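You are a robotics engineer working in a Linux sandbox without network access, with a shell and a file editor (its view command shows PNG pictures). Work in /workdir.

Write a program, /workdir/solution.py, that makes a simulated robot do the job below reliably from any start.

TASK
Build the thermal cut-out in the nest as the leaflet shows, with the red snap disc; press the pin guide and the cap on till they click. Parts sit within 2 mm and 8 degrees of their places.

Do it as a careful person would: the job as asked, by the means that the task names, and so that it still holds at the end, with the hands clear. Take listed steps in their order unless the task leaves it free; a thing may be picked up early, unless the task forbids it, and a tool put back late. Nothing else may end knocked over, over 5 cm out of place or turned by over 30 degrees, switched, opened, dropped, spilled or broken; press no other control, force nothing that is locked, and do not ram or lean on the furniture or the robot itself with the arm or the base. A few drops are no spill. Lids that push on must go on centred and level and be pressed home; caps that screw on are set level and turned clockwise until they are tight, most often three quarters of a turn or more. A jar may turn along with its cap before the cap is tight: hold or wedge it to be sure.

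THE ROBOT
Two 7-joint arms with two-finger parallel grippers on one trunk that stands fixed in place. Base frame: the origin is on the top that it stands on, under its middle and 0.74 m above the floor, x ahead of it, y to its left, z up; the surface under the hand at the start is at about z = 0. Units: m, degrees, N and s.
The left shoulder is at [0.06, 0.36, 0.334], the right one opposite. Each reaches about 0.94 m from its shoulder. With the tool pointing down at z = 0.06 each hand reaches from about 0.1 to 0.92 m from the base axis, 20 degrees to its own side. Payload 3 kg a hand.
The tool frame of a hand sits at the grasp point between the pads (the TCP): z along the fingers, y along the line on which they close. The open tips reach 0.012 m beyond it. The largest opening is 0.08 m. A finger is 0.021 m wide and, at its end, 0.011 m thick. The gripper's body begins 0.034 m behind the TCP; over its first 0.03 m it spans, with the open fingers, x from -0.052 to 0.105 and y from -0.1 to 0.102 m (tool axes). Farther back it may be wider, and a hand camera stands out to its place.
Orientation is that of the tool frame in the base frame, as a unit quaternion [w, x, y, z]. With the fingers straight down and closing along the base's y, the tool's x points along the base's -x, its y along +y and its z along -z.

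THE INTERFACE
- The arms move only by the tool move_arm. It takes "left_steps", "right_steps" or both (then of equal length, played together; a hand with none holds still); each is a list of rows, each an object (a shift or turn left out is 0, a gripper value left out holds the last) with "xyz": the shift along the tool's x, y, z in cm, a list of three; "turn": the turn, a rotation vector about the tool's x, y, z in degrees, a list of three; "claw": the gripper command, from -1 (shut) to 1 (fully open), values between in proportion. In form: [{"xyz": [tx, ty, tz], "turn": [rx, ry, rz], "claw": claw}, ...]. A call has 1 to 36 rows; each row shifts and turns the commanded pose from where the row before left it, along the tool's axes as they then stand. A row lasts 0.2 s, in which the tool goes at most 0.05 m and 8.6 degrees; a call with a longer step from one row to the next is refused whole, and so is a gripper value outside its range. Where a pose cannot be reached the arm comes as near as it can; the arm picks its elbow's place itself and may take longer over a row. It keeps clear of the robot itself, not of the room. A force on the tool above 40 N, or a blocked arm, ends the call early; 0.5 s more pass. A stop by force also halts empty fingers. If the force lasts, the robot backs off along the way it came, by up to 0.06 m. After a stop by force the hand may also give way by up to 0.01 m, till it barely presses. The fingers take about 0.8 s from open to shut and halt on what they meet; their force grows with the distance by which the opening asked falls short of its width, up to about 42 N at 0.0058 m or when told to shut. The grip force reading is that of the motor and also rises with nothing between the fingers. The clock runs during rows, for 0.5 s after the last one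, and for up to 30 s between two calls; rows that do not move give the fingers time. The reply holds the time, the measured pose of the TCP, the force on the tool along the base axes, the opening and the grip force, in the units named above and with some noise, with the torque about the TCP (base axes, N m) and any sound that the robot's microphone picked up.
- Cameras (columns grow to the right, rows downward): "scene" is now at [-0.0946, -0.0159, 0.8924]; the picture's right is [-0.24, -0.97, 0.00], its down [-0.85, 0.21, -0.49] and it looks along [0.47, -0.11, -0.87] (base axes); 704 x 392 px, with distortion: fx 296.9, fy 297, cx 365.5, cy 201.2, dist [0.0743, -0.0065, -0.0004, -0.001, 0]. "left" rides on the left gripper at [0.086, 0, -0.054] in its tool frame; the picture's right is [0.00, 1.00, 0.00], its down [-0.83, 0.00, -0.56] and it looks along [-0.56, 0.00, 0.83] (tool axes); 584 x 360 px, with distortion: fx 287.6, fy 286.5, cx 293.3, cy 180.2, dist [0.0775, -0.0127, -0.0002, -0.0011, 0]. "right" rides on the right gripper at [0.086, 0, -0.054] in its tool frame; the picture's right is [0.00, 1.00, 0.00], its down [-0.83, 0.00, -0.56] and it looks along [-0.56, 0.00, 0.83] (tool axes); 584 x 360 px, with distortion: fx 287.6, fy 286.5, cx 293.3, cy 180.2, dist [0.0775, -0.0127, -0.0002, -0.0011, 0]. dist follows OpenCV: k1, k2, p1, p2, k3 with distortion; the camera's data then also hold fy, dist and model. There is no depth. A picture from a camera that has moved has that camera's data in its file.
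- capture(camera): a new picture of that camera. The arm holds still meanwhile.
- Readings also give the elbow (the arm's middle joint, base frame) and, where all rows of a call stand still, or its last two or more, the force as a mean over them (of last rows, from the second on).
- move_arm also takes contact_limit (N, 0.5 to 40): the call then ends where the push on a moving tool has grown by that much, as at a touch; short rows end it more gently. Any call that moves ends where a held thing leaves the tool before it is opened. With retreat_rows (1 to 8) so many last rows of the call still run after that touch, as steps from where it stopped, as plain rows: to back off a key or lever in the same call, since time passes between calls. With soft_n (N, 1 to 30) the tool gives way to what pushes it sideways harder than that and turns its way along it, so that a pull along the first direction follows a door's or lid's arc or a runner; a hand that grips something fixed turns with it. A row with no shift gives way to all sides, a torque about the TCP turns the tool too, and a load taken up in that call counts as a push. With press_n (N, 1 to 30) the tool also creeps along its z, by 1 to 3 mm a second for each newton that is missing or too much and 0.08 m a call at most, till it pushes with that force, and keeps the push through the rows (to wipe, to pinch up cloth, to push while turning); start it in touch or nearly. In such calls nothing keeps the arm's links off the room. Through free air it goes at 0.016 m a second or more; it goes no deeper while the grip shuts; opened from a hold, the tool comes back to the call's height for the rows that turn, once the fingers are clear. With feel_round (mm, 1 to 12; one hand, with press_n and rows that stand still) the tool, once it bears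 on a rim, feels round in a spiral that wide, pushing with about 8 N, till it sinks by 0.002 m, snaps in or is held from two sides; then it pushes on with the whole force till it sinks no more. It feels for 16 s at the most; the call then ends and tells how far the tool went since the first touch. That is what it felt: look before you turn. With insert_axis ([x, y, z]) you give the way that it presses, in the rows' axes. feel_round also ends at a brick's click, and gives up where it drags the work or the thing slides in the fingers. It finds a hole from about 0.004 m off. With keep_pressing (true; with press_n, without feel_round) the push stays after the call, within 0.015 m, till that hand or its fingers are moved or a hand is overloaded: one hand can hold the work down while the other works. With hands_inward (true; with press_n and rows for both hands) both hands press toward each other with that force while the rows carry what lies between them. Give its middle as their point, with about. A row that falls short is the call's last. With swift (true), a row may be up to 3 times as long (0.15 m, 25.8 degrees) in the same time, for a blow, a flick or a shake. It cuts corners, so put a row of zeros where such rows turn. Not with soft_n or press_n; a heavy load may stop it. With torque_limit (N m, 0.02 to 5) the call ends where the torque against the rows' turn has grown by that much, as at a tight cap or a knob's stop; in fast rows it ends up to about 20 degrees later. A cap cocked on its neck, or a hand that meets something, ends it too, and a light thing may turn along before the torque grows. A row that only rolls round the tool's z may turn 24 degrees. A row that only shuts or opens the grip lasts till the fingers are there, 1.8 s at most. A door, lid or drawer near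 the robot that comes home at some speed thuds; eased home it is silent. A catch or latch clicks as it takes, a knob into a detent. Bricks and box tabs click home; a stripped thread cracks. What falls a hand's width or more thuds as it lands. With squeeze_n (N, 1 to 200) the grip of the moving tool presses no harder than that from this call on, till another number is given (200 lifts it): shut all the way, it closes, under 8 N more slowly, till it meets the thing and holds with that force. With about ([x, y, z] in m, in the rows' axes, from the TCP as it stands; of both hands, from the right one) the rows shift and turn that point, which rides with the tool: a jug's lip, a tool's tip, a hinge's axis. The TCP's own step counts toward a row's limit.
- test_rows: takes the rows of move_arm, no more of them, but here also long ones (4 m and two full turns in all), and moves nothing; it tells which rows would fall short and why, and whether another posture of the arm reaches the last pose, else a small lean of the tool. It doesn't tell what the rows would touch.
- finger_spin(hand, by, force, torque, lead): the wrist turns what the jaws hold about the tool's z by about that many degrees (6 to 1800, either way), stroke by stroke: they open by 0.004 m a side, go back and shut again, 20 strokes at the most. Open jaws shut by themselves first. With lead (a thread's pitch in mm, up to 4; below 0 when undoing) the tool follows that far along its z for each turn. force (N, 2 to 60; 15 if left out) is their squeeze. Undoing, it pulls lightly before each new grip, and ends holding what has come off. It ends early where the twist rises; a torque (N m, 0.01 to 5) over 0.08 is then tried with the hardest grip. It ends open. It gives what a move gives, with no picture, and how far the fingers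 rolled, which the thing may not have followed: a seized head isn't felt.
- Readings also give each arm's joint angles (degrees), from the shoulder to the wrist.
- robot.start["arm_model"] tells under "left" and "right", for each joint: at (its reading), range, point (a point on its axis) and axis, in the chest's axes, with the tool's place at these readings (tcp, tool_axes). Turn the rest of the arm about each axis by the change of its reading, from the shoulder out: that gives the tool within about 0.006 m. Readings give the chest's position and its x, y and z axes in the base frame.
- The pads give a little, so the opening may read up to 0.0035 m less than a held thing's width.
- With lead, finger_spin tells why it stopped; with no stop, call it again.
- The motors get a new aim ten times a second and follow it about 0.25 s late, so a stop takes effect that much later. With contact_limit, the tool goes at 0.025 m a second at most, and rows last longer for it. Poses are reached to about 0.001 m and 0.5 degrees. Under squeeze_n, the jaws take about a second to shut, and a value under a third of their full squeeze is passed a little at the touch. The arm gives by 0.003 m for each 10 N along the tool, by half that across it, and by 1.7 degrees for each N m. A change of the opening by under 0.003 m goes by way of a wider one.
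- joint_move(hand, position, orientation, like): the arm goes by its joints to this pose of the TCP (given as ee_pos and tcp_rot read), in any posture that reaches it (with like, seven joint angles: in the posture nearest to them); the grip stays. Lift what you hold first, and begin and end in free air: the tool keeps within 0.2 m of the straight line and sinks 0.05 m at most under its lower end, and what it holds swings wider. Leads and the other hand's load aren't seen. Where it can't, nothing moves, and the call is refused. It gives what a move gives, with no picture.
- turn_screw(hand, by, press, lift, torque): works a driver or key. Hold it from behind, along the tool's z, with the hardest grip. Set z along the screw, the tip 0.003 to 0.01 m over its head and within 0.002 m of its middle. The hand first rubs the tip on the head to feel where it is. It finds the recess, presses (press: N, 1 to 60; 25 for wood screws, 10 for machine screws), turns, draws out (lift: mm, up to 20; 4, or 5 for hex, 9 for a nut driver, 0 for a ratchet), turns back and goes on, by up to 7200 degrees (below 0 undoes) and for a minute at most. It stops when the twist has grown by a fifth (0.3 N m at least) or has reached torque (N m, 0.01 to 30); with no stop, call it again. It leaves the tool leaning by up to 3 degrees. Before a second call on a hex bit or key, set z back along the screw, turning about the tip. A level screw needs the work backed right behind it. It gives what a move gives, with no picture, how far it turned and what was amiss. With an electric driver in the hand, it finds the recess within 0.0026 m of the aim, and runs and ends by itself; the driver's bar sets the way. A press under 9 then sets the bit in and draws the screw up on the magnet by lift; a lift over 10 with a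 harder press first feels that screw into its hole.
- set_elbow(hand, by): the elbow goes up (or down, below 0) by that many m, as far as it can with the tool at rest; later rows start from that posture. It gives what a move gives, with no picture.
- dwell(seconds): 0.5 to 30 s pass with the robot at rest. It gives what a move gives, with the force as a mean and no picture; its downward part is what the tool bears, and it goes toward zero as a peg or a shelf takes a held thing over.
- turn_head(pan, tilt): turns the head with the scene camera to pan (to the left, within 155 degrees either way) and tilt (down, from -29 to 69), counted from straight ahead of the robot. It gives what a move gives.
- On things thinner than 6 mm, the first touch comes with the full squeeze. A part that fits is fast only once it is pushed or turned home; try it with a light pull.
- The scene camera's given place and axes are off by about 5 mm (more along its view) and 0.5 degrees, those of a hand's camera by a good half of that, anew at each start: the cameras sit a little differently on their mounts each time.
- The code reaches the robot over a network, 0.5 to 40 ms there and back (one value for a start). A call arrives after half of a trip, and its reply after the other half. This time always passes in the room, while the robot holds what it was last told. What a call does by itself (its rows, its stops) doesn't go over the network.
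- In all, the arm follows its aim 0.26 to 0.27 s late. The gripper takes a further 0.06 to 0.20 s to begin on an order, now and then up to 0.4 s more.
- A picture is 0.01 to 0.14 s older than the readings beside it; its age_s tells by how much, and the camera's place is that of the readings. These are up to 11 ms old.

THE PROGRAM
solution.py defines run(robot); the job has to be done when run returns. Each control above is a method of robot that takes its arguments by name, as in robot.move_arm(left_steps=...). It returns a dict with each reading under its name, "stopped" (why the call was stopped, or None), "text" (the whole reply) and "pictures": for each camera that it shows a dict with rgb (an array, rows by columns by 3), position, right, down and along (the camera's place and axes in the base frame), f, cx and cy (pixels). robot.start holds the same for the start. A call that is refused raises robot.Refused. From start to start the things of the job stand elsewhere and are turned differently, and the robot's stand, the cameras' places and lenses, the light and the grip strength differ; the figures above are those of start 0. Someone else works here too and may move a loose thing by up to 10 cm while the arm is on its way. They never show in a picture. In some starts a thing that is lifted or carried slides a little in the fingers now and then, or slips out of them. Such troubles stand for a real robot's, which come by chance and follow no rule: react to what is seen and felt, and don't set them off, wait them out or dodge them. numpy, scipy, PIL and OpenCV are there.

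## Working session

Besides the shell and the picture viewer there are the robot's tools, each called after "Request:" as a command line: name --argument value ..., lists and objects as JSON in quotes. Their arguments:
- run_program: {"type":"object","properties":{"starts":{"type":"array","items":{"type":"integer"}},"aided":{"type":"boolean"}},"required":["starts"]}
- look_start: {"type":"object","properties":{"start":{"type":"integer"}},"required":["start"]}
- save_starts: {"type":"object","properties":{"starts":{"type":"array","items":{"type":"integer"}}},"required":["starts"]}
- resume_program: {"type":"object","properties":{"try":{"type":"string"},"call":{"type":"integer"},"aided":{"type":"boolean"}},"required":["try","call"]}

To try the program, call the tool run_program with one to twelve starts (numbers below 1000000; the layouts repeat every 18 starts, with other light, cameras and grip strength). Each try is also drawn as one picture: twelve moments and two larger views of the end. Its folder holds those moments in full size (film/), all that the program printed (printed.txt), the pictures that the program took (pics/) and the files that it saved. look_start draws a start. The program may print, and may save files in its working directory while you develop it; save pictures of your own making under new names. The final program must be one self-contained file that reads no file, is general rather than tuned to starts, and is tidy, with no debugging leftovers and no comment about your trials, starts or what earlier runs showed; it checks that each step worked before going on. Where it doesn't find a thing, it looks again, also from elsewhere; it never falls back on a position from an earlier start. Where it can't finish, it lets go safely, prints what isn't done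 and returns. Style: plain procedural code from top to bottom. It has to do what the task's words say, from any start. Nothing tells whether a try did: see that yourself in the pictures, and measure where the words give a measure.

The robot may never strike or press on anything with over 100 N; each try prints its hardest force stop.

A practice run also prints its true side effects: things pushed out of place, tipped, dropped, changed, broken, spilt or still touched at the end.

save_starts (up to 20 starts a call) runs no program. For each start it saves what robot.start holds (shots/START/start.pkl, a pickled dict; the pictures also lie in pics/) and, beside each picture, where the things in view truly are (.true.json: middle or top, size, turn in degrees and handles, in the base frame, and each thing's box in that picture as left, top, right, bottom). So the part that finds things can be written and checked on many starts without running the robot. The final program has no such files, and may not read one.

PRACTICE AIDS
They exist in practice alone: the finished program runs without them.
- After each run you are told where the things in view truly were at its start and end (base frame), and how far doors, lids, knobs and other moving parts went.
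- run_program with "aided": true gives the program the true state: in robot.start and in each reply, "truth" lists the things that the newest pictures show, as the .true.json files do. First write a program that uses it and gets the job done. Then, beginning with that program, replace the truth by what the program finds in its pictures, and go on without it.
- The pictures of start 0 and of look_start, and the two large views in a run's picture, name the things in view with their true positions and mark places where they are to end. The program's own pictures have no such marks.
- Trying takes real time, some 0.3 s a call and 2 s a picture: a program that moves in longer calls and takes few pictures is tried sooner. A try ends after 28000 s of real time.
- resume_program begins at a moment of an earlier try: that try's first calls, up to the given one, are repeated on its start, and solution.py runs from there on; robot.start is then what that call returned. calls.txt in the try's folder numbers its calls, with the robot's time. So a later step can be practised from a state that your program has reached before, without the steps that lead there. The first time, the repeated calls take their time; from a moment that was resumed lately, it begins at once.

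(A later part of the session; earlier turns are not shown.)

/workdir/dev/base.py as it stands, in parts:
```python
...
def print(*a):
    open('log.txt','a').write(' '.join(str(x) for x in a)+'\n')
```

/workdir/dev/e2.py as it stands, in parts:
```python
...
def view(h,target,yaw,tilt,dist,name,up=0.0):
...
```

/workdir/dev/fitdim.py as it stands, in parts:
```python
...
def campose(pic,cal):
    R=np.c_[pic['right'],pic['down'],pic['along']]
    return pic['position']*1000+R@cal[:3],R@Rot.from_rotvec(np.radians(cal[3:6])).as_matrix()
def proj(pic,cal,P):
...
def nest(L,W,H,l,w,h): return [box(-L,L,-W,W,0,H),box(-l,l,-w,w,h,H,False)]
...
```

View /workdir/m1.png

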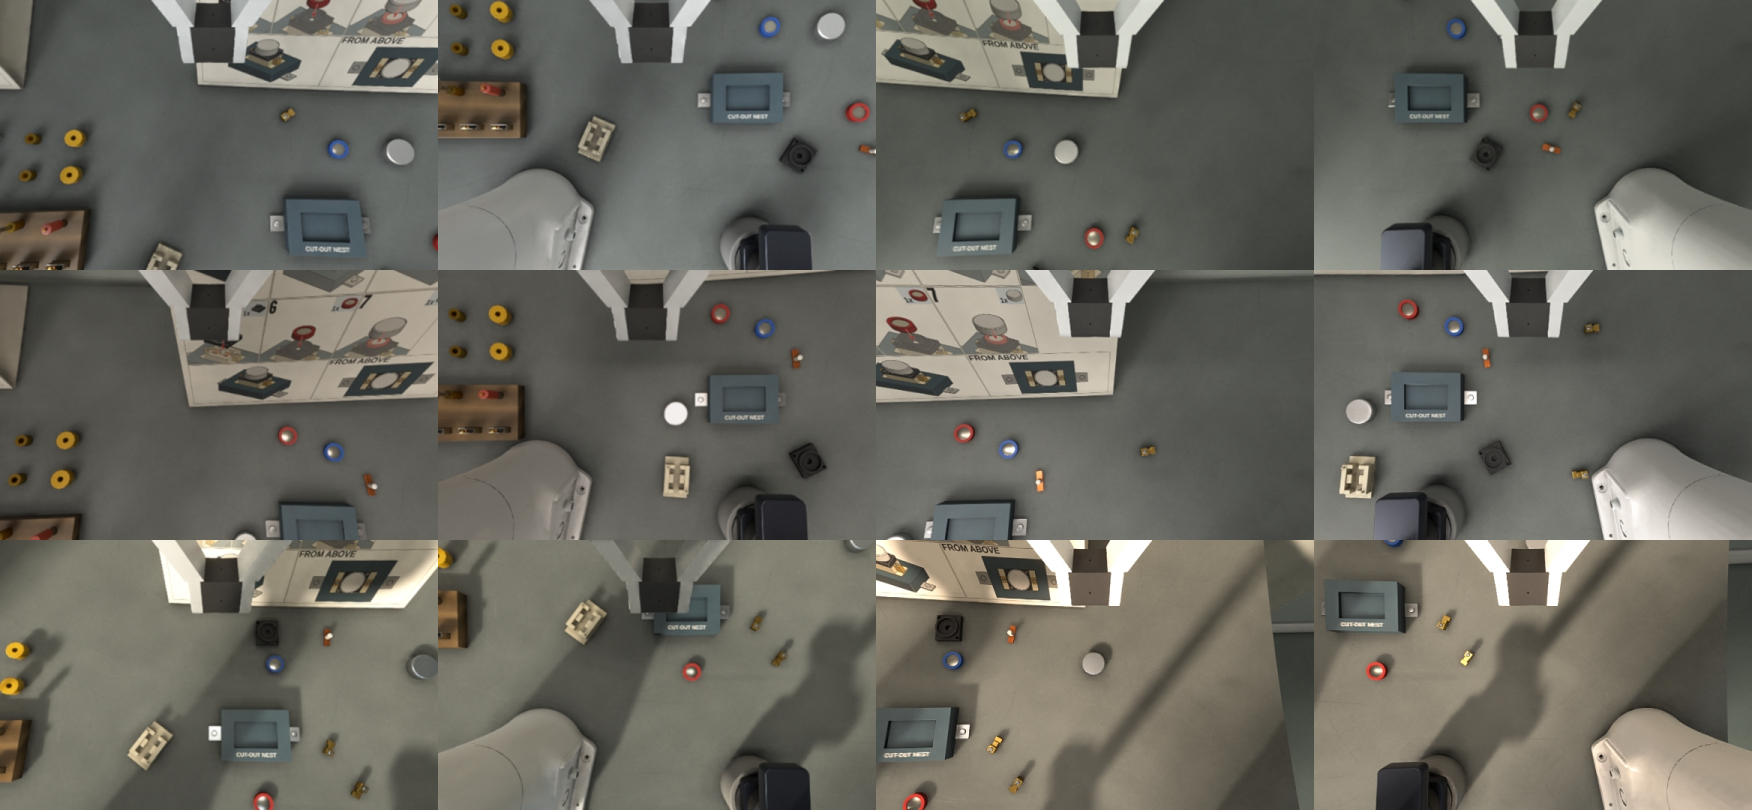

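```bash
cd /workdir; cat > dev/p0_head.py <<'E'
"""Assemble the thermal cut-out in its nest.

Order: ceramic body, two terminal blocks, contact bridge, pin guide, red snap disc, sensing cap.
Lengths are in mm and angles in degrees; a pose is a 4 x 4 matrix in the robot's base frame.
"""
import cv2
import numpy as np
from scipy.spatial.transform import Rotation


# ---------------------------------------------------------------- geometry

def frame(position=(0, 0, 0), yaw=0.0):
    """A level pose."""
    return motion([*position, 0, 0, yaw])


def motion(step):
    """The pose given by a shift and a rotation vector."""
    pose = np.eye(4)
    pose[:3, :3] = Rotation.from_rotvec(step[3:6], degrees=True).as_matrix()
    pose[:3, 3] = step[:3]
    return pose


def difference(start, end):
    """Shift and rotation vector from one pose to another, in the axes of the first."""
    step = invert(start) @ end
    return np.r_[step[:3, 3], Rotation.from_matrix(step[:3, :3]).as_rotvec(degrees=True)]


def invert(pose):
    return np.linalg.inv(pose)


def apply(pose, points):
    return np.asarray(points, float) @ pose[:3, :3].T + pose[:3, 3]


def shifted(pose, shift):
    """The pose moved along the base axes."""
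    return frame(shift) @ pose


def yaw_of(pose):
    return np.degrees(np.arctan2(-pose[0, 1], pose[1, 1]))


def wrap(angle, period=360.0):
    return (angle + period / 2) % period - period / 2


def apart(pose, other):
    """Distance between two poses across the table."""
    return np.linalg.norm(pose[:2, 3] - other[:2, 3])


# ---------------------------------------------------------------- shapes of the parts

def box(x0, x1, y0, y1, z0, z1, solid=True):
    return solid, 'box', (min(x0, x1), max(x0, x1), min(y0, y1), max(y0, y1), z0, z1)


def cylinder(x, y, radius, z0, z1, solid=True):
    return solid, 'cylinder', (x, y, radius, z0, z1)


def half_body(s):
    return [box(-22.9, 22.9, s * 13.1, s * 19.9, 6, 18), box(-6.8, 6.8, s * 5.9, s * 12.6, 6, 15.7),
            box(17.1, 22.9, s * 4.7, s * 13.1, 6, 18), box(-17.1, -22.9, s * 4.7, s * 13.1, 6, 18),
            cylinder(s * 18.5, s * 16.1, 1.9, 18, 20.5)]


SHAPES = {
    'nest': [box(-55, 55, -40, 40, 0, 20.5), box(-34.8, 34.8, -20.8, 20.8, 16, 20.5, False)],
    'body': [box(-33.9, 33.9, -19.9, 19.9, 0, 6)] + half_body(1) + half_body(-1),
    'terminal': [box(2.1, 11.9, -5.9, 5.9, 0, 12), box(-5.1, 2.1, -3.9, 3.9, 0, 6),
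                 box(-11.9, -5.1, -5.9, 5.9, 0, 6), cylinder(7, 0, 3.4, 12, 14)],
    'bridge': [box(-15.9, 15.9, -4.9, 4.9, 0, 2.9), cylinder(0, 0, 3.9, 2.9, 12.8)],
    'guide': [box(-22.9, 22.9, -19.9, 19.9, 0, 8), cylinder(0, 0, 18.3, 8, 12.5),
              cylinder(0, 0, 15.5, 8, 12.5, False), cylinder(0, 0, 4.9, 0, 8, False),
              cylinder(18.5, 16.2, 2.6, 0, 8, False), cylinder(-18.5, -16.2, 2.6, 0, 8, False)],
    'disc': [cylinder(0, 0, 15, 0, 8), cylinder(0, 0, 10.4, 7, 8, False)],
    'cap': [cylinder(0, 0, 20.4, 0, 11.7)],
}
SHAPES['spare disc'] = SHAPES['disc']

# The turn after which a part looks the same again; 0 for a round one.
PERIOD = {'nest': 180, 'body': 180, 'terminal': 360, 'bridge': 180, 'guide': 180,
          'disc': 0, 'cap': 0, 'spare disc': 0}


def inside(shape, points):
    x, y, z = points[..., 0], points[..., 1], points[..., 2]
    result = np.zeros(x.shape, bool)
    for solid, form, d in shape:
        hit = (z > d[-2]) & (z < d[-1])
        if form == 'box':
            hit &= (x > d[0]) & (x < d[1]) & (y > d[2]) & (y < d[3])
        else:
            hit &= (x - d[0]) ** 2 + (y - d[1]) ** 2 < d[2] ** 2
        result = result | hit if solid else result & ~hit
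    return result


def creases(shape):
    """Points about 1 mm apart on the sharp edges of a shape, with the edges' directions."""
    axes, rows = np.eye(3), []
    for _, form, d in shape:
        if form == 'cylinder':
            angle = np.linspace(0, 2 * np.pi, 2 * int(3.2 * d[2]), endpoint=False)
            out = np.c_[np.cos(angle), np.sin(angle), 0 * angle]
            for z in d[3:]:
                rows.append(np.c_[out * d[2] + [d[0], d[1], z], np.cross(axes[2], out), out, 0 * out + axes[2]])
            continue
        limits = np.reshape(d, (3, 2))
        for a, b, c in ((0, 1, 2), (1, 2, 0), (2, 0, 1)):
            count = int(limits[a, 1] - limits[a, 0] - 1)
            for i, j in ((0, 0), (0, 1), (1, 0), (1, 1)):
                points = np.zeros((max(count, 0), 3))
                points[:, a] = limits[a].mean() + np.arange(len(points)) - (count - 1) / 2
                points[:, b], points[:, c] = limits[b, i], limits[c, j]
                rows.append(np.c_[points, np.tile(axes[[a, b, c]].ravel(), (len(points), 1))])
    rows = np.vstack(rows)
    filled = sum(inside(shape, rows[:, :3] + i * rows[:, 6:9] + j * rows[:, 9:]).astype(int)
                 for i in (-0.15, 0.15) for j in (-0.15, 0.15))
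    return rows[filled % 2 == 1, :6]


EDGES = {kind: creases(shape) for kind, shape in SHAPES.items()}

E
cat > dev/p1_vision.py <<'E'

# ---------------------------------------------------------------- pictures and edge fitting

def make_view(picture, correction):
    """A picture with its camera's pose; the correction takes out the error of the camera's mount."""
    given = np.eye(4)
    given[:3, :3] = Rotation.from_matrix(np.c_[picture['right'], picture['down'], picture['along']]).as_matrix()
    given[:3, 3] = 1000 * np.asarray(picture['position'])
    return {'image': cv2.GaussianBlur(picture['rgb'].astype(np.float32), (0, 0), 0.7),
            'given': given, 'camera': given @ motion(correction), 'blockers': [], 'maps': {},
            'focal': np.array([picture['f'], picture.get('fy', picture['f'])]),
            'centre': np.array([picture['cx'], picture['cy']]),
            'distortion': picture.get('dist', np.zeros(5))}


def project(view, points, camera=None):
    local = apply(invert(view['camera'] if camera is None else camera), points)
    x, y = (np.clip(local[..., i] / np.maximum(local[..., 2], 1.0), -1.6, 1.6) for i in (0, 1))
    k1, k2, p1, p2, k3 = view['distortion']
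    r2 = x * x + y * y
    gain = 1 + r2 * (k1 + r2 * (k2 + r2 * k3))
    bent = np.stack([x * gain + 2 * p1 * x * y + p2 * (r2 + 2 * x * x),
                     y * gain + p1 * (r2 + 2 * y * y) + 2 * p2 * x * y], -1)
    return bent * view['focal'] + view['centre']


def in_picture(view, pixels, border=4):
    size = np.array(view['image'].shape[1::-1])
    return ((pixels >= border) & (pixels < size - 1 - border)).all(-1)


def sample(image, pixels):
    """Interpolated values of an image at a two-dimensional array of places."""
    pixels = pixels.astype(np.float32)
    return cv2.remap(image, pixels[..., 0], pixels[..., 1], cv2.INTER_LINEAR, borderMode=cv2.BORDER_REPLICATE)


def hidden(view, points, blockers):
    """Which points have one of the (shape, pose) pairs between them and the camera."""
    rays = view['camera'][:3, 3] - points
    rays /= np.linalg.norm(rays, axis=1)[:, None]
    result = np.zeros(len(points), bool)
    for shape, pose in blockers:
        back = invert(pose)
        steps = np.r_[np.arange(0.5, 12, 0.8), np.arange(12, 64, 2.0)]
        result |= inside(shape, apply(back, points)[:, None] + (rays @ pose[:3, :3])[:, None] * steps[:, None]).any(1)
    return result


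def behind_fingers(view, points):
    """Which points the camera cannot see because of its own hand's fingers."""
    if 'fingers' not in view:
        return np.zeros(points.shape[:-1], bool)
    eye = apply(invert(view['tool']), view['camera'][:3, 3])
    rays = apply(invert(view['tool']), points) - eye
    rays[np.abs(rays) < 1e-6] = 1e-6
    result = np.zeros(points.shape[:-1], bool)
    for low, high in view['fingers']:
        a, b = (low - eye) / rays, (high - eye) / rays
        enter, leave = np.minimum(a, b).max(-1), np.maximum(a, b).min(-1)
        result |= (enter < leave) & (enter < 1)
    return result


def visible_edges(view, kind, pose, stride=1):
    """The visible edge points of a part (in its own frame), their pixels and the edges' normals there."""
    edges = EDGES[kind][::stride]
    points = apply(pose, edges[:, :3])
    pixels = project(view, points)
    keep = in_picture(view, pixels) & ~behind_fingers(view, points)
    keep[keep] = ~hidden(view, points[keep], [(SHAPES[kind], pose)] + view['blockers'])
    edges, pixels = edges[keep], pixels[keep]
    along = project(view, apply(pose, edges[:, :3] + 0.1 * edges[:, 3:])) - pixels
    along /= np.linalg.norm(along, axis=1)[:, None] + 1e-9
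    return edges[:, :3], pixels, np.c_[-along[:, 1], along[:, 0]]


def millimetres_per_pixel(view, pose):
    return np.linalg.norm(view['camera'][:3, 3] - pose[:3, 3]) / view['focal'][0]


def edge_maps(view, blur):
    """How clearly each pixel lies on an edge, for eight directions of the edge's normal."""
    if blur not in view['maps']:
        image = np.log(view['image'] + 20)
        if blur > 1:
            image = cv2.GaussianBlur(image, (0, 0), 0.5 * blur)
        gx, gy = (cv2.Sobel(image, cv2.CV_32F, *order) * blur / 8 for order in ((1, 0), (0, 1)))
        xx, xy, yy = (gx * gx).sum(2), (gx * gy).sum(2), (gy * gy).sum(2)
        across = [np.sqrt(np.maximum(np.cos(a) ** 2 * xx + np.sin(2 * a) * xy + np.sin(a) ** 2 * yy, 0))
                  for a in np.arange(8) * np.pi / 8]
        across = np.array(across, np.float32)
        strength = np.maximum(across - np.roll(across, 4, axis=0), 0)
        view['maps'][blur] = strength / (strength + 0.06)
    return view['maps'][blur]


def search(view, kind, pose, reach, turn, keep=3):
    """The best matches for a part within a reach and a turn of the given pose, on a grid."""
    scale = millimetres_per_pixel(view, pose)
    blur = int(np.clip(round(1.0 / scale), 1, 3))
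    maps, step = edge_maps(view, blur), scale * blur
    line = np.arange(-np.ceil(reach / step), np.ceil(reach / step) + 1) * step
    shifts = np.stack(np.meshgrid(line, line), -1).reshape(-1, 2)
    radius = np.linalg.norm(EDGES[kind][:, :2], axis=1).max()
    turn = min(turn, PERIOD[kind] / 2)
    yaws = np.linspace(-turn, turn, 1 + 2 * int(np.ceil(np.radians(turn) * radius / (1.6 * step))))
    found = []
    for yaw in yaws:
        turned = pose @ frame(yaw=yaw)
        points, pixels, normals = visible_edges(view, kind, turned, 1 + len(EDGES[kind]) // 320)
        if len(points) < 15:
            continue
        points = apply(turned, points)
        slope = np.stack([project(view, points + axis) - pixels for axis in np.eye(3)[:2]])
        places = np.rint(pixels + np.tensordot(shifts, slope, 1)).astype(int)
        direction = np.rint(np.arctan2(normals[:, 1], normals[:, 0]) / (np.pi / 8)).astype(int) % 8
        scores = maps[direction, places[..., 1].clip(0, maps.shape[1] - 1),
                      places[..., 0].clip(0, maps.shape[2] - 1)].mean(1)
        found.append((scores.max(), yaw, shifted(turned, [*shifts[scores.argmax()], 0])))
    best = []
    for _, yaw, candidate in sorted(found, key=lambda f: -f[0]):
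        if len(best) < keep and all(abs(wrap(yaw - other, PERIOD[kind])) > 20 for other, _ in best):
            best.append((yaw, candidate))
    return [candidate for _, candidate in best]


def match_edges(view, kind, pose, reach):
    """Pairs the model's visible edge points with the picture's edges within a reach in pixels."""
    points, pixels, normals = visible_edges(view, kind, pose)
    if len(points) == 0:
        return points, pixels, normals, np.zeros(0), np.zeros(0)
    steps = np.arange(-reach - 1, reach + 1.01, 0.25)
    lines = pixels[:, None] + steps[:, None] * normals[:, None]
    along = np.c_[normals[:, 1], -normals[:, 0]][:, None]
    profiles = [sample(view['image'], lines + k * along) for k in (-1, 0, 1)]
    profile = sum(profiles) / 3
    slope = np.linalg.norm(profile[:, 6:] - profile[:, :-6], axis=2)
    sideways = np.linalg.norm(profiles[2] - profiles[0], axis=2)[:, 3:-3]
    contrast = np.maximum(slope - 0.5 * sideways, 0) / (profile[:, 3:-3].mean(2) + 20)
    peaks = (slope[:, 1:-1] >= slope[:, :-2]) & (slope[:, 1:-1] > slope[:, 2:])
    merit = peaks * np.sqrt(contrast[:, 1:-1]) * np.exp(-0.5 * (steps[4:-4] / (0.6 * reach)) ** 2)
    row, best = np.arange(len(points)), merit.argmax(1) + 1
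    before, peak, after = slope[row, best - 1], slope[row, best], slope[row, best + 1]
    offset = steps[best + 3] + 0.25 * np.clip((before - after) / (2 * (before - 2 * peak + after) - 1e-9), -0.5, 0.5)
    weight = (merit.max(1) > 0) * contrast[row, best] ** 2 / (contrast[row, best] ** 2 + 0.08 ** 2)
    return points, pixels + offset[:, None] * normals, normals, weight, offset


def robust_step(residuals, weights, sigmas, so_far, width):
    """One Gauss-Newton step that discounts outliers; sigmas tell how far each unknown may be from its start."""
    size = len(sigmas)
    base = residuals(np.zeros(size))
    slope = np.stack([(residuals(0.01 * axis) - base) / 0.01 for axis in np.eye(size)], 1)
    prior, step = np.diag(1 / np.square(sigmas)), np.zeros(size)
    for _ in range(6):
        trust = weights / (1 + ((base + slope @ step) / width) ** 2)
        step = -np.linalg.solve(slope.T @ (slope * trust[:, None]) + prior, slope.T @ (trust * base) + prior @ so_far)
    return step


def edge_score(view, kind, pose):
    """The share of a part's visible edges that the picture bears out at this pose."""
    _, _, _, weight, offset = match_edges(view, kind, pose, 2)
    return float(np.sum(weight * np.exp(-0.5 * (offset / 0.8) ** 2)) / max(len(weight), 30))


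def refine(view, kind, pose, sigmas=None, reaches=(4, 3, 2, 2)):
    """Fits a part's pose to the picture's edges. By default the part stays level at its height."""
    if sigmas is None:
        sigmas = (20, 20, 0, 0, 0, 20 if PERIOD[kind] else 0)
    free = np.eye(6)[np.flatnonzero(sigmas)]
    total = np.zeros(len(free))
    for reach in reaches:
        points, targets, normals, weights, _ = match_edges(view, kind, pose, reach)
        if weights.sum() < 5:
            break

        def residuals(step):
            return ((project(view, apply(pose @ motion(step @ free), points)) - targets) * normals).sum(1)

        step = robust_step(residuals, weights, free @ sigmas, total, 0.25 * reach)
        pose, total = pose @ motion(step @ free), total + step
    return pose, edge_score(view, kind, pose)


def locate(view, kind, pose, reach, turn):
    """Pose and score of the best fit of a level part near the given pose."""
    fits = [refine(view, kind, start) for start in search(view, kind, pose, reach, turn)]
    return max(fits, key=lambda fit: fit[1], default=(pose, 0.0))

E
cat > dev/off.py <<'E'
import pickle,glob,json,sys,time,os
for f in ('p0_head','p1_vision','p2_find'):
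    if os.path.exists(f'/workdir/dev/{f}.py'): exec(compile(open(f'/workdir/dev/{f}.py').read(),f,'exec'))
np.set_printoptions(precision=2,suppress=True,linewidth=170)
NAMES={'ceramic body':'body','terminal block':'terminal','contact bridge':'bridge','red snap disc':'disc','blue snap disc':'spare disc','pin guide':'guide','sensing cap':'cap'}
def fingers(opening):
    g=opening/2
    return [(np.array([-11.5,min(s*a,s*b),z0]),np.array([11.5,max(s*a,s*b),z1])) for s in(-1,1) for a,b,z0,z1 in((g-.5,g+12,-10,13),(g+2,g+26,-36,-10))]
def load_survey(s):
    views=[];truth={}
    for n in ('left0','left1','right0','right1'):
        p=pickle.load(open(glob.glob(f'/workdir/runs/00[67]_start{s}/sv_{n}.pkl')[0],'rb'))
        v=make_view(p,np.zeros(6));T=np.eye(4);T[:3,:3]=p['R'];T[:3,3]=p['tcp']*1000;v['tool']=T;v['fingers']=fingers(0);v['name']=n;v['hand']=n[:-1];views.append(v)
        for t in p['truth']: truth[(t['name'],round(t['centre'][0],2),round(t['centre'][1],2))]=t
    for t in json.load(open(f'/workdir/shots/{s%18}/pics/000_scene.true.json'))['things']:
        if not any(k[0]==t['name'] and abs(k[1]-t['centre'][0])+abs(k[2]-t['centre'][1])<.03 for k in truth): truth[(t['name'],*t['centre'][:2])]=t
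    parts=[(NAMES[t['name']],frame([t['centre'][0]*1000,t['centre'][1]*1000,0],t['yaw'])) for t in truth.values() if t['name'] in NAMES]
    b=[p for k,p in parts if k=='spare disc'][0]
    parts.append(('nest',frame([b[0,3]-120,b[1,3]+40,0],-90)))
    return views,parts,list(truth.values())
E
cat > dev/t1.py <<'E'
exec(open('dev/off.py').read())
from collections import defaultdict
st=defaultdict(list)
spots={'nest':[(x,y,20) for x in(-45,45) for y in(-25,0,25)],'body':[(x,y,18) for x in(-10,0,10) for y in(-16.5,16.5)],'terminal':[(-8,0,6),(-2,0,6),(-8,3,6),(-8,-3,6)],'bridge':[(-12,0,3),(12,0,3)],'guide':[(x,y,8) for x in(-19,19) for y in(-10,10)],'disc':[(12.6*np.cos(a),12.6*np.sin(a),8) for a in range(6)],'cap':[(10*np.cos(a),10*np.sin(a),12) for a in range(6)]}
spots['spare disc']=spots['disc']
t0=time.time()
for s in range(18,36):
    views,parts,_=load_survey(s)
    for v in views:
        L=np.log(v['image']+8);F=np.dstack([L[...,0]-L[...,1],L[...,1]-L[...,2],L.mean(2)])
        med=np.median(F[:270].reshape(-1,3),0)
        st['table'].append(np.r_[med,0,0,0])
        for k,p in parts:
            c=apply(p,[[0,0,5.]])
            if not in_picture(v,project(v,c),30)[0] or behind_fingers(v,c+np.array([[20,20,0],[20,-20,0]])).any(): continue
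            q,sc=locate(v,k,p,8,180)
            d=difference(p,q);col=np.median(sample(F,project(v,apply(q,spots[k]))[None])[0],0)-med
            st[k].append(np.r_[col,sc,np.hypot(*d[:2]),abs(wrap(d[5],PERIOD[k] or 1))])
print(time.time()-t0)
for k,a in st.items():
    print(k,len(a))
    for pc in(0,5,50,95,100): print('   ',pc,np.percentile(a,pc,axis=0))
E
python3 dev/t1.py
```

```text
112.39204525947571
table 72
    0 [-0.1  -0.05  4.34  0.    0.    0.  ]
    5 [-0.08 -0.01  4.45  0.    0.    0.  ]
    50 [0.01 0.08 4.67 0.   0.   0.  ]
    95 [0.07 0.14 4.88 0.   0.   0.  ]
    100 [0.08 0.15 5.03 0.   0.   0.  ]
body 34
    0 [0.04 0.08 0.21 0.55 0.89 0.01]
    5 [0.05 0.08 0.28 0.57 1.45 0.02]
    50 [0.07 0.1  0.49 0.66 3.3  0.26]
    95 [0.09 0.12 0.73 0.72 5.53 0.75]
    100 [0.09 0.14 0.82 0.75 8.72 1.01]
bridge 41
    0 [ 0.22  0.39 -0.82  0.62  0.27  0.  ]
    5 [ 0.37  0.41 -0.71  0.64  0.74  0.12]
    50 [ 0.59  0.62 -0.25  0.73  2.89  0.53]
    95 [0.62 0.66 0.39 0.84 5.28 1.6 ]
    100 [0.63 0.68 0.56 0.86 5.51 1.96]
disc 38
    0 [ 0.63  0.03 -0.4   0.67  0.12  0.  ]
    5 [ 0.69  0.03 -0.32  0.7   1.34  0.  ]
    50 [ 0.81  0.05 -0.14  0.81  3.42  0.  ]
    95 [0.94 0.06 0.04 0.89 4.95 0.  ]
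    100 [0.99 0.07 0.08 0.91 6.01 0.  ]
cap 35
    0 [-0.02 -0.06  0.02  0.41  0.86  0.  ]
    5 [ 0.   -0.06  0.06  0.47  0.93  0.  ]
    50 [ 0.02 -0.02  0.47  0.7   3.4   0.  ]
    95 [0.04 0.   0.89 0.85 6.97 0.  ]
    100 [0.05 0.01 0.95 0.92 8.65 0.  ]
nest 67
    0 [-0.16 -0.11 -0.44  0.42  0.1   0.01]
    5 [-0.15 -0.11 -0.37  0.52  0.65  0.02]
    50 [-0.12 -0.09 -0.09  0.66  3.34  0.16]
    95 [-0.09 -0.08  0.12  0.77  5.49  0.45]
    100 [-0.07 -0.07  0.21  0.84  6.61  0.9 ]
terminal 85
    0 [-0.05  0.06 -0.63  0.43  0.26  0.02]
    5 [ 0.02  0.36 -0.5   0.5   0.95  0.09]
    50 [ 0.23  0.63 -0.11  0.58  2.84  0.78]
    95 [0.26 0.69 0.71 0.68 5.95 3.95]
    100 [  0.27   0.71   0.87   0.7    7.84 171.34]
guide 39
    0 [ 0.01 -0.05 -1.25  0.55  0.29  0.  ]
    5 [ 0.01 -0.05 -0.98  0.56  0.82  0.07]
    50 [ 0.04 -0.02 -0.76  0.65  3.06  0.35]
    95 [ 0.05 -0.01 -0.35  0.79  4.9   0.81]
    100 [ 0.06 -0.01 -0.23  0.82  5.64  1.23]
spare disc 44
    0 [-0.47 -0.59 -0.42  0.62  0.45  0.  ]
    5 [-0.44 -0.57 -0.25  0.69  0.78  0.  ]
    50 [-0.3  -0.51 -0.05  0.8   3.34  0.  ]
    95 [-0.23 -0.45  0.16  0.86  5.58  0.  ]
    100 [-0.2  -0.44  0.19  0.88  7.96  0.  ]
```

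```bash
cd /workdir; cat > dev/p2_find.py <<'E'

# ---------------------------------------------------------------- finding things on the table

CELL = 2.0
GRID = np.stack(np.meshgrid(np.arange(-40, 640, CELL), np.arange(-520, 620, CELL), indexing='ij'), -1)
ARM_FEET = {'left': np.array([60.0, 360.0]), 'right': np.array([60.0, -360.0])}
LEAFLET_WIDTH, LEAFLET_HEIGHT, LEAFLET_LEAN = 420.0, 265.0, 0.36


def ring(radius, z, count=12):
    angle = np.arange(count) * 2 * np.pi / count
    return np.c_[radius * np.cos(angle), radius * np.sin(angle), np.full(count, float(z))]


# Points on the upper faces where a part shows its own colour.
COLOUR_SPOTS = {
    'nest': [(x, y, 20.5) for x in (-45, 45) for y in (-25, 0, 25)],
    'body': [(x, y, 18) for x in (-10, 0, 10) for y in (-16.5, 16.5)],
    'terminal': [(-8.5, -3, 6), (-8.5, 0, 6), (-8.5, 3, 6), (-3, 0, 6), (4, -4, 12), (4, 4, 12), (10, -4, 12), (10, 4, 12)],
    'bridge': [(x, y, 2.9) for x in (-13, -10, 10, 13) for y in (-2, 2)],
    'guide': [(x, y, 8) for x in (-20, 20) for y in (-8, 8)] + list(ring(10, 8, 4)),
    'disc': ring(12.7, 8), 'spare disc': ring(12.7, 8), 'cap': ring(12, 11.7),
}


def tints(image):
    """Red over green, green over blue and brightness, each as a logarithm."""
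    level = np.log(image + 8)
    return np.stack([level[..., 0] - level[..., 1], level[..., 1] - level[..., 2], level.mean(-1)], -1)


def has_colour(kind, tint):
    """Whether tints, taken relative to the table's, suit a kind of part."""
    red, yellow, light = np.moveaxis(tint, -1, 0)
    if kind == 'nest':
        return (red + yellow < -0.09) & (red + yellow > -0.5)
    if kind == 'body':
        return (light > 0.1) & (red + yellow > 0.07) & (red + yellow < 0.45)
    if kind == 'terminal':
        return (yellow > 0.2) & (red < 0.62 * yellow)
    if kind == 'bridge':
        return (yellow > 0.2) & (red > 0.5 * yellow) & (red < 1.6 * yellow)
    if kind == 'disc':
        return (red > 0.35) & (yellow < 0.45 * red)
    if kind == 'spare disc':
        return (red < -0.1) & (yellow < -0.25)
    grey = (np.abs(red) < 0.15) & (np.abs(yellow) < 0.15)
    return grey & (light < -0.15 if kind == 'guide' else light > -0.25)


def flatten(view, z):
    """The picture laid onto the table's grid at a height, and the cells that it covers."""
    points = np.concatenate([GRID, np.full(GRID.shape[:2] + (1,), float(z))], -1)
    pixels = project(view, points)
    return sample(view['image'], pixels), in_picture(view, pixels, 1) & ~behind_fingers(view, points)


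def table_tint(views):
    """The table's tints as one camera sees them."""
    cells = []
    for view in views:
        image, covered = flatten(view, 0)
        cells.append(tints(image[covered & (GRID[..., 0] < 420) & (np.abs(GRID[..., 1]) < 300)]))
    return np.median(np.vstack(cells), 0)


def find_leaflet(views):
    """Pose of the middle of the leaflet's front foot, the long bright step across the table; None if unseen."""
    steps = np.zeros(GRID.shape[:2], np.float32)
    for view in views:
        image, covered = flatten(view, 0)
        light = cv2.blur(tints(image)[..., 2], (3, 3))
        step = np.roll(light, -3, 0) - np.roll(light, 3, 0)
        valid = np.roll(covered, -4, 0) & np.roll(covered, 4, 0) & (GRID[..., 0] > 300) & (GRID[..., 0] < 625)
        steps = np.maximum(steps, valid * np.clip(step / 0.3, 0, 1))
    steps = cv2.blur(steps.astype(np.float32), (1, 3))
    best = (0.55, None)
    for yaw in np.arange(-25, 25.1, 1.0):
        turned = apply(frame(yaw=yaw), np.dstack([GRID, 0 * steps]))[..., :2]
        cells = (turned - GRID[0, 0]) / CELL
        lines = cv2.remap(steps, *np.moveaxis(cells[..., ::-1].astype(np.float32), -1, 0), cv2.INTER_LINEAR)
        lines = cv2.blur(lines, (int(LEAFLET_WIDTH / CELL), 1), borderType=cv2.BORDER_CONSTANT)
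        peak = np.unravel_index(lines.argmax(), lines.shape)
        if lines[peak] > best[0]:
            best = (lines[peak], frame([*turned[peak], 0], yaw))
    return best[1]


def covered_by_fixtures(view, leaflet, points):
    """Which points on the table lie behind the leaflet, an arm's foot or the mast, seen from the camera."""
    eye = view['camera'][:3, 3]
    result = np.zeros(points.shape[:-1], bool)
    for (x, y), radius, height in [(foot, 68, 330) for foot in ARM_FEET.values()] + [((0, 0), 42, 110)]:
        for z in np.arange(0, min(height, eye[2] - 20), 30.0):
            crossing = points[..., :2] + (eye[:2] - points[..., :2]) * z / eye[2]
            result |= np.linalg.norm(crossing - (x, y), axis=-1) < radius
    if leaflet is not None:
        eye, local = apply(invert(leaflet), eye), apply(invert(leaflet), points)
        depth, eye_depth = local[..., 0] - LEAFLET_LEAN * local[..., 2], eye[0] - LEAFLET_LEAN * eye[2]
        share = np.clip(depth / np.maximum(depth - eye_depth, 1e-6), 0, 1)
        across = local[..., 1] + share * (eye[1] - local[..., 1])
        result |= (depth > -4) & (np.abs(across) < LEAFLET_WIDTH / 2 + 8)
    return result


def roundness(image, radius):
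    """For each cell of a flattened picture, how clearly a circle of this radius lies around it."""
    level = np.log(image.mean(2) + 20)
    gx, gy = cv2.Sobel(level, cv2.CV_32F, 0, 1) / 8, cv2.Sobel(level, cv2.CV_32F, 1, 0) / 8
    total = np.zeros(level.shape, np.float32)
    for x, y, _ in ring(1.0, 0, 32):
        strength = np.maximum(np.abs(gx * x + gy * y) - np.abs(gy * x - gx * y), 0)
        shift = -int(round(x * radius / CELL)), -int(round(y * radius / CELL))
        total += np.roll(strength / (strength + 0.03), shift, (0, 1))
    return total / 32


def likely_places(view, kind, image, allowed):
    """Places on the table where the colours, or the round outline, suggest a part of this kind."""
    tint = tints(image) - view['table']
    if kind == 'guide':
        tint[..., 2] = np.log((image.mean(2) + 8) / (cv2.medianBlur(image.mean(2).astype(np.uint8), 45) + 8.0))
    mask = has_colour(kind, tint).astype(np.float32)
    size = {'nest': 80, 'body': 40, 'guide': 40, 'cap': 30, 'disc': 28, 'spare disc': 28}.get(kind, 20)
    inner = cv2.GaussianBlur(mask, (0, 0), 0.35 * size / CELL)
    if kind == 'cap':
        merit = (roundness(image, 20.4) - 0.2) * (inner > 0.7)
    else:
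        merit = inner - cv2.GaussianBlur(mask, (0, 0), size / CELL)
    width = int(size / CELL) | 1
    peaks = allowed & (merit > 0.1) & (merit >= cv2.dilate(merit, np.ones((width, width))))
    return GRID[peaks][np.argsort(-merit[peaks])][:5 if kind == 'terminal' else 3]


def colour_score(view, kind, pose):
    """The share of a part's visible colour spots that have its colour."""
    spots = apply(pose, COLOUR_SPOTS[kind])
    pixels = project(view, spots)
    seen = in_picture(view, pixels, 1) & ~behind_fingers(view, spots)
    seen &= ~hidden(view, spots + pose[:3, 2] * 0.3, [(SHAPES[kind], pose)] + view['blockers'])
    colours = sample(view['image'], pixels[None])[0][seen]
    fits = has_colour(kind, tints(colours) - view['table'])
    if kind in ('terminal', 'bridge', 'body'):
        fits |= colours.max(1) > 235
    return float(fits.mean()) if seen.any() else 0.0


def find_parts(view, kinds, leaflet, near=None, reach=None):
    """The upright parts of these kinds that a picture shows on the table, as (kind, pose, score)."""
    image, covered = flatten(view, 9)
    allowed = cv2.erode(covered.astype(np.uint8), np.ones((11, 11))) > 0
    allowed &= ~covered_by_fixtures(view, leaflet, np.dstack([GRID, 0 * allowed]))
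    if near is not None:
        allowed &= np.linalg.norm(GRID - near[:2, 3], axis=-1) < reach
    found = []
    for kind in kinds:
        for place in likely_places(view, kind, image, allowed):
            pose, score = locate(view, kind, frame([*place, 0]), 22 if kind == 'nest' else 11, 180)
            whole = in_picture(view, project(view, apply(pose, EDGES[kind][:, :3]))).mean()
            if score > 0.36 and whole > 0.85 and colour_score(view, kind, pose) >= 0.5:
                found.append((kind, pose, score))
    return found


def merge_sightings(sightings, views, leaflet):
    """One entry for each thing, the most credible first. Pictures that should show it and don't count against it."""
    things = []
    for kind, pose, score in sorted(sightings, key=lambda s: -s[2]):
        same = [t for t in things if t['kind'] == kind and apart(t['pose'], pose) < 14]
        if same:
            same[0]['scores'].append(score)
        else:
            things.append({'kind': kind, 'pose': pose, 'scores': [score]})
    for thing in things:
        around = apply(thing['pose'], ring(60 if thing['kind'] == 'nest' else 25, 9))
        chances = sum(bool((in_picture(view, project(view, around)) & ~behind_fingers(view, around)
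                            & ~covered_by_fixtures(view, leaflet, around)).all()) for view in views)
        thing['credit'] = (sum(thing['scores']) + 0.4) / (max(chances, len(thing['scores'])) + 1)
    return sorted(things, key=lambda t: -t['credit'])


def find_clutter(views, leaflet, things):
    """Table cells that hold coloured things which are no parts of this job."""
    coloured, plain = np.zeros((2,) + GRID.shape[:2], bool)
    for view in views:
        image, covered = flatten(view, 10)
        covered &= ~covered_by_fixtures(view, leaflet, np.dstack([GRID, 0 * covered]))
        tint = tints(image) - view['table']
        strong = cv2.morphologyEx((tint[..., 0] + tint[..., 1] > 0.4).astype(np.uint8), cv2.MORPH_OPEN, np.ones((3, 3)))
        coloured |= covered & (strong > 0)
        plain |= covered & (cv2.dilate(strong, np.ones((9, 9))) == 0)
    cells = GRID[::2, ::2][(coloured & ~plain)[::2, ::2]]
    for thing in things:
        radius = np.linalg.norm(EDGES[thing['kind']][:, :2], axis=1).max()
        cells = cells[np.linalg.norm(cells - thing['pose'][:2, 3], axis=1) > radius + 16]
    return cells

E
cat > dev/t2.py <<'E'
exec(open('dev/off.py').read())
ims=[]
for s in map(int,sys.argv[1:]):
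    t0=time.time()
    views,parts,truth=load_survey(s)
    for h in('left','right'):
        tt=table_tint([v for v in views if v['hand']==h])
        for v in views:
            if v['hand']==h: v['table']=tt
    lf=find_leaflet(views)
    tl=min([t for t in truth if t['name']=='leaflet'],key=lambda t:abs(t['centre'][1]));TL=frame([tl['centre'][0]*1000,tl['centre'][1]*1000,0],tl['yaw']+90)@frame([-96.5,0,0])
    sight=[f for v in views for f in find_parts(v,list(SHAPES),lf)]
    things=merge_sightings(sight,views,lf)
    good=[];out=[]
    for t in things:
        m=[p for k,p in parts if k==t['kind'] and apart(p,t['pose'])<12]
        if m:
            good.append(t);e=abs(wrap(difference(m[0],t['pose'])[5],PERIOD[t['kind']] or 1))
            if e>6 or t['credit']<.45: out.append(f"{t['kind']} c{t['credit']:.2f} yaw{e:.0f}")
        else: out.append(f"FALSE {t['kind']} c{t['credit']:.2f} {t['pose'][:2,3].round()}")
    for k,p in parts:
        if not any(t['kind']==k and apart(p,t['pose'])<12 for t in things): out.append(f'MISS {k} {p[:2,3]}')
    cl=find_clutter(views,lf,good)
    print(s,'%.0fs'%(time.time()-t0),'leaf',None if lf is None else difference(TL,lf)[[0,1,5]].round(),'clutter',len(cl),cl[:,1].min() if len(cl) else None,out,flush=True)
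E
(python3 dev/t2.py $(seq 18 26) > o1.txt 2>&1 &  python3 dev/t2.py $(seq 27 35) > o2.txt 2>&1; wait); cat o1.txt o2.txt
```

```text
18 26s leaf [ 1. -4.  0.] clutter 1055 232.0 ['FALSE bridge c0.43 [298. 236.]', 'FALSE bridge c0.43 [440. 483.]', 'bridge c0.42 yaw0', 'FALSE terminal c0.41 [443. 324.]', 'FALSE terminal c0.40 [384. 330.]', 'FALSE cap c0.31 [283.  90.]', 'FALSE bridge c0.30 [251. 308.]', 'FALSE cap c0.30 [328. 348.]', 'FALSE cap c0.29 [301. 348.]', 'FALSE terminal c0.26 [310. 329.]']
19 30s leaf [ 3. -1.  0.] clutter 937 368.0 ['FALSE bridge c0.44 [271. 491.]', 'FALSE terminal c0.42 [389. 474.]', 'FALSE bridge c0.42 [271. 394.]', 'FALSE bridge c0.41 [202. 387.]', 'FALSE terminal c0.41 [256. 481.]', 'FALSE terminal c0.41 [329. 475.]', 'FALSE terminal c0.39 [393. 397.]', 'FALSE cap c0.39 [  58. -285.]', 'FALSE cap c0.38 [ 61. 280.]', 'terminal c0.37 yaw0', 'FALSE terminal c0.25 [325. 404.]']
20 27s leaf [ 2. -4. -1.] clutter 488 424.0 ['FALSE cap c0.39 [ 58. 285.]', 'FALSE bridge c0.29 [418. -53.]', 'FALSE bridge c0.29 [320. 441.]', 'FALSE bridge c0.28 [241. 442.]', 'FALSE bridge c0.23 [ 341. -128.]']
21 32s leaf [-4. -3.  0.] clutter 666 420.0 ['FALSE body c0.41 [268. 202.]', 'bridge c0.39 yaw0', 'FALSE cap c0.39 [274. 224.]', 'FALSE cap c0.39 [  57. -285.]', 'FALSE cap c0.38 [266. 200.]', 'body c0.38 yaw1', 'FALSE bridge c0.29 [317. 439.]', 'FALSE bridge c0.29 [246. 465.]', 'FALSE bridge c0.28 [246. 425.]', 'FALSE bridge c0.28 [237. 439.]']
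22 29s leaf [ 5. -0. -1.] clutter 705 380.0 ['FALSE bridge c0.41 [192. 396.]', 'FALSE terminal c0.41 [264. 493.]', 'FALSE terminal c0.40 [393. 486.]', 'FALSE cap c0.40 [195. 259.]', 'FALSE cap c0.39 [  58. -286.]', 'body c0.39 yaw1', 'FALSE cap c0.39 [ 59. 287.]', 'FALSE terminal c0.38 [332. 486.]', 'terminal c0.32 yaw0', 'FALSE bridge c0.28 [260. 385.]']
23 26s leaf [-3.  2. -1.] clutter 896 376.0 ['FALSE bridge c0.46 [197. 382.]', 'FALSE bridge c0.45 [257. 382.]', 'FALSE terminal c0.40 [384. 482.]', 'FALSE terminal c0.39 [251. 488.]', 'FALSE cap c0.39 [  57. -284.]', 'FALSE cap c0.38 [293. 238.]', 'body c0.34 yaw0', 'terminal c0.32 yaw0', 'FALSE bridge c0.28 [264. 451.]', 'FALSE terminal c0.26 [321. 480.]']
24 27s leaf [-6. -3. -0.] clutter 1156 324.0 ['FALSE bridge c0.45 [248. 337.]', 'terminal c0.42 yaw1', 'FALSE terminal c0.39 [373. 427.]', 'FALSE terminal c0.39 [434. 427.]', 'FALSE cap c0.38 [  56. -286.]', 'FALSE terminal c0.38 [369. 356.]', 'FALSE cap c0.32 [228. 134.]', 'FALSE bridge c0.30 [316. 347.]', 'FALSE cap c0.28 [326. 463.]', 'FALSE cap c0.28 [300. 463.]', 'FALSE cap c0.26 [212. 145.]', 'FALSE terminal c0.26 [302. 437.]']
25 22s leaf [ 4. 21.  0.] clutter 607 236.0 ['FALSE cap c0.41 [200. 180.]', 'FALSE cap c0.39 [  52. -289.]', 'FALSE bridge c0.29 [320. 448.]', 'FALSE bridge c0.28 [242. 448.]', 'MISS bridge [407. 244.]']
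26 24s leaf [0. 3. 0.] clutter 700 380.0 ['FALSE bridge c0.45 [209. 388.]', 'FALSE bridge c0.43 [150. 388.]', 'FALSE terminal c0.41 [208. 495.]', 'FALSE terminal c0.39 [282. 488.]', 'FALSE cap c0.39 [  56. -283.]', 'FALSE terminal c0.38 [337. 488.]', 'FALSE bridge c0.29 [ 67. 146.]', 'FALSE cap c0.26 [ 66. 124.]']
27 29s leaf [-0. 13.  0.] clutter 1143 328.0 ['FALSE bridge c0.43 [314. 351.]', 'terminal c0.40 yaw0', 'FALSE cap c0.39 [ 53. 286.]', 'FALSE cap c0.39 [341. 215.]', 'FALSE terminal c0.39 [434. 432.]', 'FALSE terminal c0.39 [374. 433.]', 'FALSE terminal c0.39 [430. 363.]', 'FALSE terminal c0.39 [308. 433.]', 'bridge c0.36 yaw1', 'FALSE cap c0.32 [296. 471.]', 'FALSE cap c0.31 [327. 471.]', 'FALSE bridge c0.29 [252. 375.]', 'FALSE bridge c0.29 [247. 332.]', 'FALSE bridge c0.28 [243. 352.]', 'FALSE bridge c0.28 [315. 399.]']
28 30s leaf [ 3. -4. -1.] clutter 1040 280.0 ['FALSE bridge c0.46 [271. 299.]', 'FALSE terminal c0.44 [523. 499.]', 'terminal c0.42 yaw1', 'FALSE cap c0.40 [305. 175.]', 'FALSE terminal c0.40 [393. 383.]', 'FALSE terminal c0.39 [328. 382.]', 'FALSE cap c0.39 [ 61. 285.]', 'terminal c0.35 yaw2', 'FALSE cap c0.30 [275. 411.]', 'FALSE terminal c0.29 [264. 384.]', 'FALSE bridge c0.27 [259. 438.]', 'FALSE cap c0.27 [246. 409.]', 'FALSE terminal c0.26 [337. 305.]']
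29 27s leaf [-2. -4.  0.] clutter 292 476.0 ['FALSE bridge c0.44 [187. 497.]', 'body c0.42 yaw1', 'FALSE bridge c0.41 [265. 495.]', 'FALSE cap c0.41 [252. 257.]', 'FALSE cap c0.39 [ 55. 286.]', 'FALSE cap c0.39 [252. 242.]', 'FALSE cap c0.15 [245. 123.]']
30 33s leaf [  2. -11.   1.] clutter 1164 324.0 ['FALSE bridge c0.47 [252. 349.]', 'FALSE bridge c0.45 [318. 347.]', 'FALSE bridge c0.44 [251. 367.]', 'terminal c0.42 yaw1', 'FALSE cap c0.41 [  57. -282.]', 'FALSE cap c0.40 [267. 207.]', 'FALSE cap c0.29 [329. 468.]', 'FALSE cap c0.28 [301. 464.]', 'FALSE terminal c0.27 [382. 353.]', 'FALSE cap c0.26 [240. 203.]', 'FALSE terminal c0.26 [372. 427.]', 'FALSE terminal c0.26 [313. 433.]', 'MISS cap [ 509. -203.]']
31 27s leaf [ 2. -5.  0.] clutter 1130 328.0 ['FALSE bridge c0.44 [319. 352.]', 'FALSE cap c0.40 [  55. -283.]', 'FALSE cap c0.39 [ 57. 286.]', 'FALSE terminal c0.38 [377. 434.]', 'FALSE cap c0.35 [300. 472.]', 'FALSE cap c0.32 [332. 475.]', 'FALSE bridge c0.29 [241. 354.]', 'FALSE bridge c0.28 [250. 342.]', 'FALSE cap c0.27 [125. 159.]', 'FALSE terminal c0.27 [320. 443.]']
32 24s leaf [ 2.  3. -1.] clutter 572 428.0 ['FALSE bridge c0.40 [200. 439.]', 'FALSE cap c0.39 [  57. -287.]', 'FALSE bridge c0.30 [268. 447.]', 'FALSE cap c0.26 [313. 246.]']
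33 23s leaf [ 5. -7. -0.] clutter 345 472.0 ['FALSE bridge c0.45 [321. 491.]', 'FALSE bridge c0.43 [252. 483.]', 'FALSE cap c0.43 [  65. -281.]', 'FALSE cap c0.38 [284. 281.]']
34 22s leaf [-1.  2. -1.] clutter 0 None ['FALSE cap c0.39 [ 61. 284.]', 'FALSE cap c0.38 [  58. -283.]', 'FALSE cap c0.30 [364.  34.]']
35 24s leaf [ 0. -4. -0.] clutter 680 428.0 ['FALSE cap c0.44 [  60. -285.]', 'FALSE bridge c0.42 [239. 445.]', 'FALSE cap c0.41 [418. 141.]', 'FALSE cap c0.39 [ 54. 288.]', 'FALSE bridge c0.34 [435. 135.]', 'FALSE bridge c0.30 [317. 445.]', 'FALSE cap c0.26 [426. 112.]', 'FALSE terminal c0.25 [372. 465.]']
```

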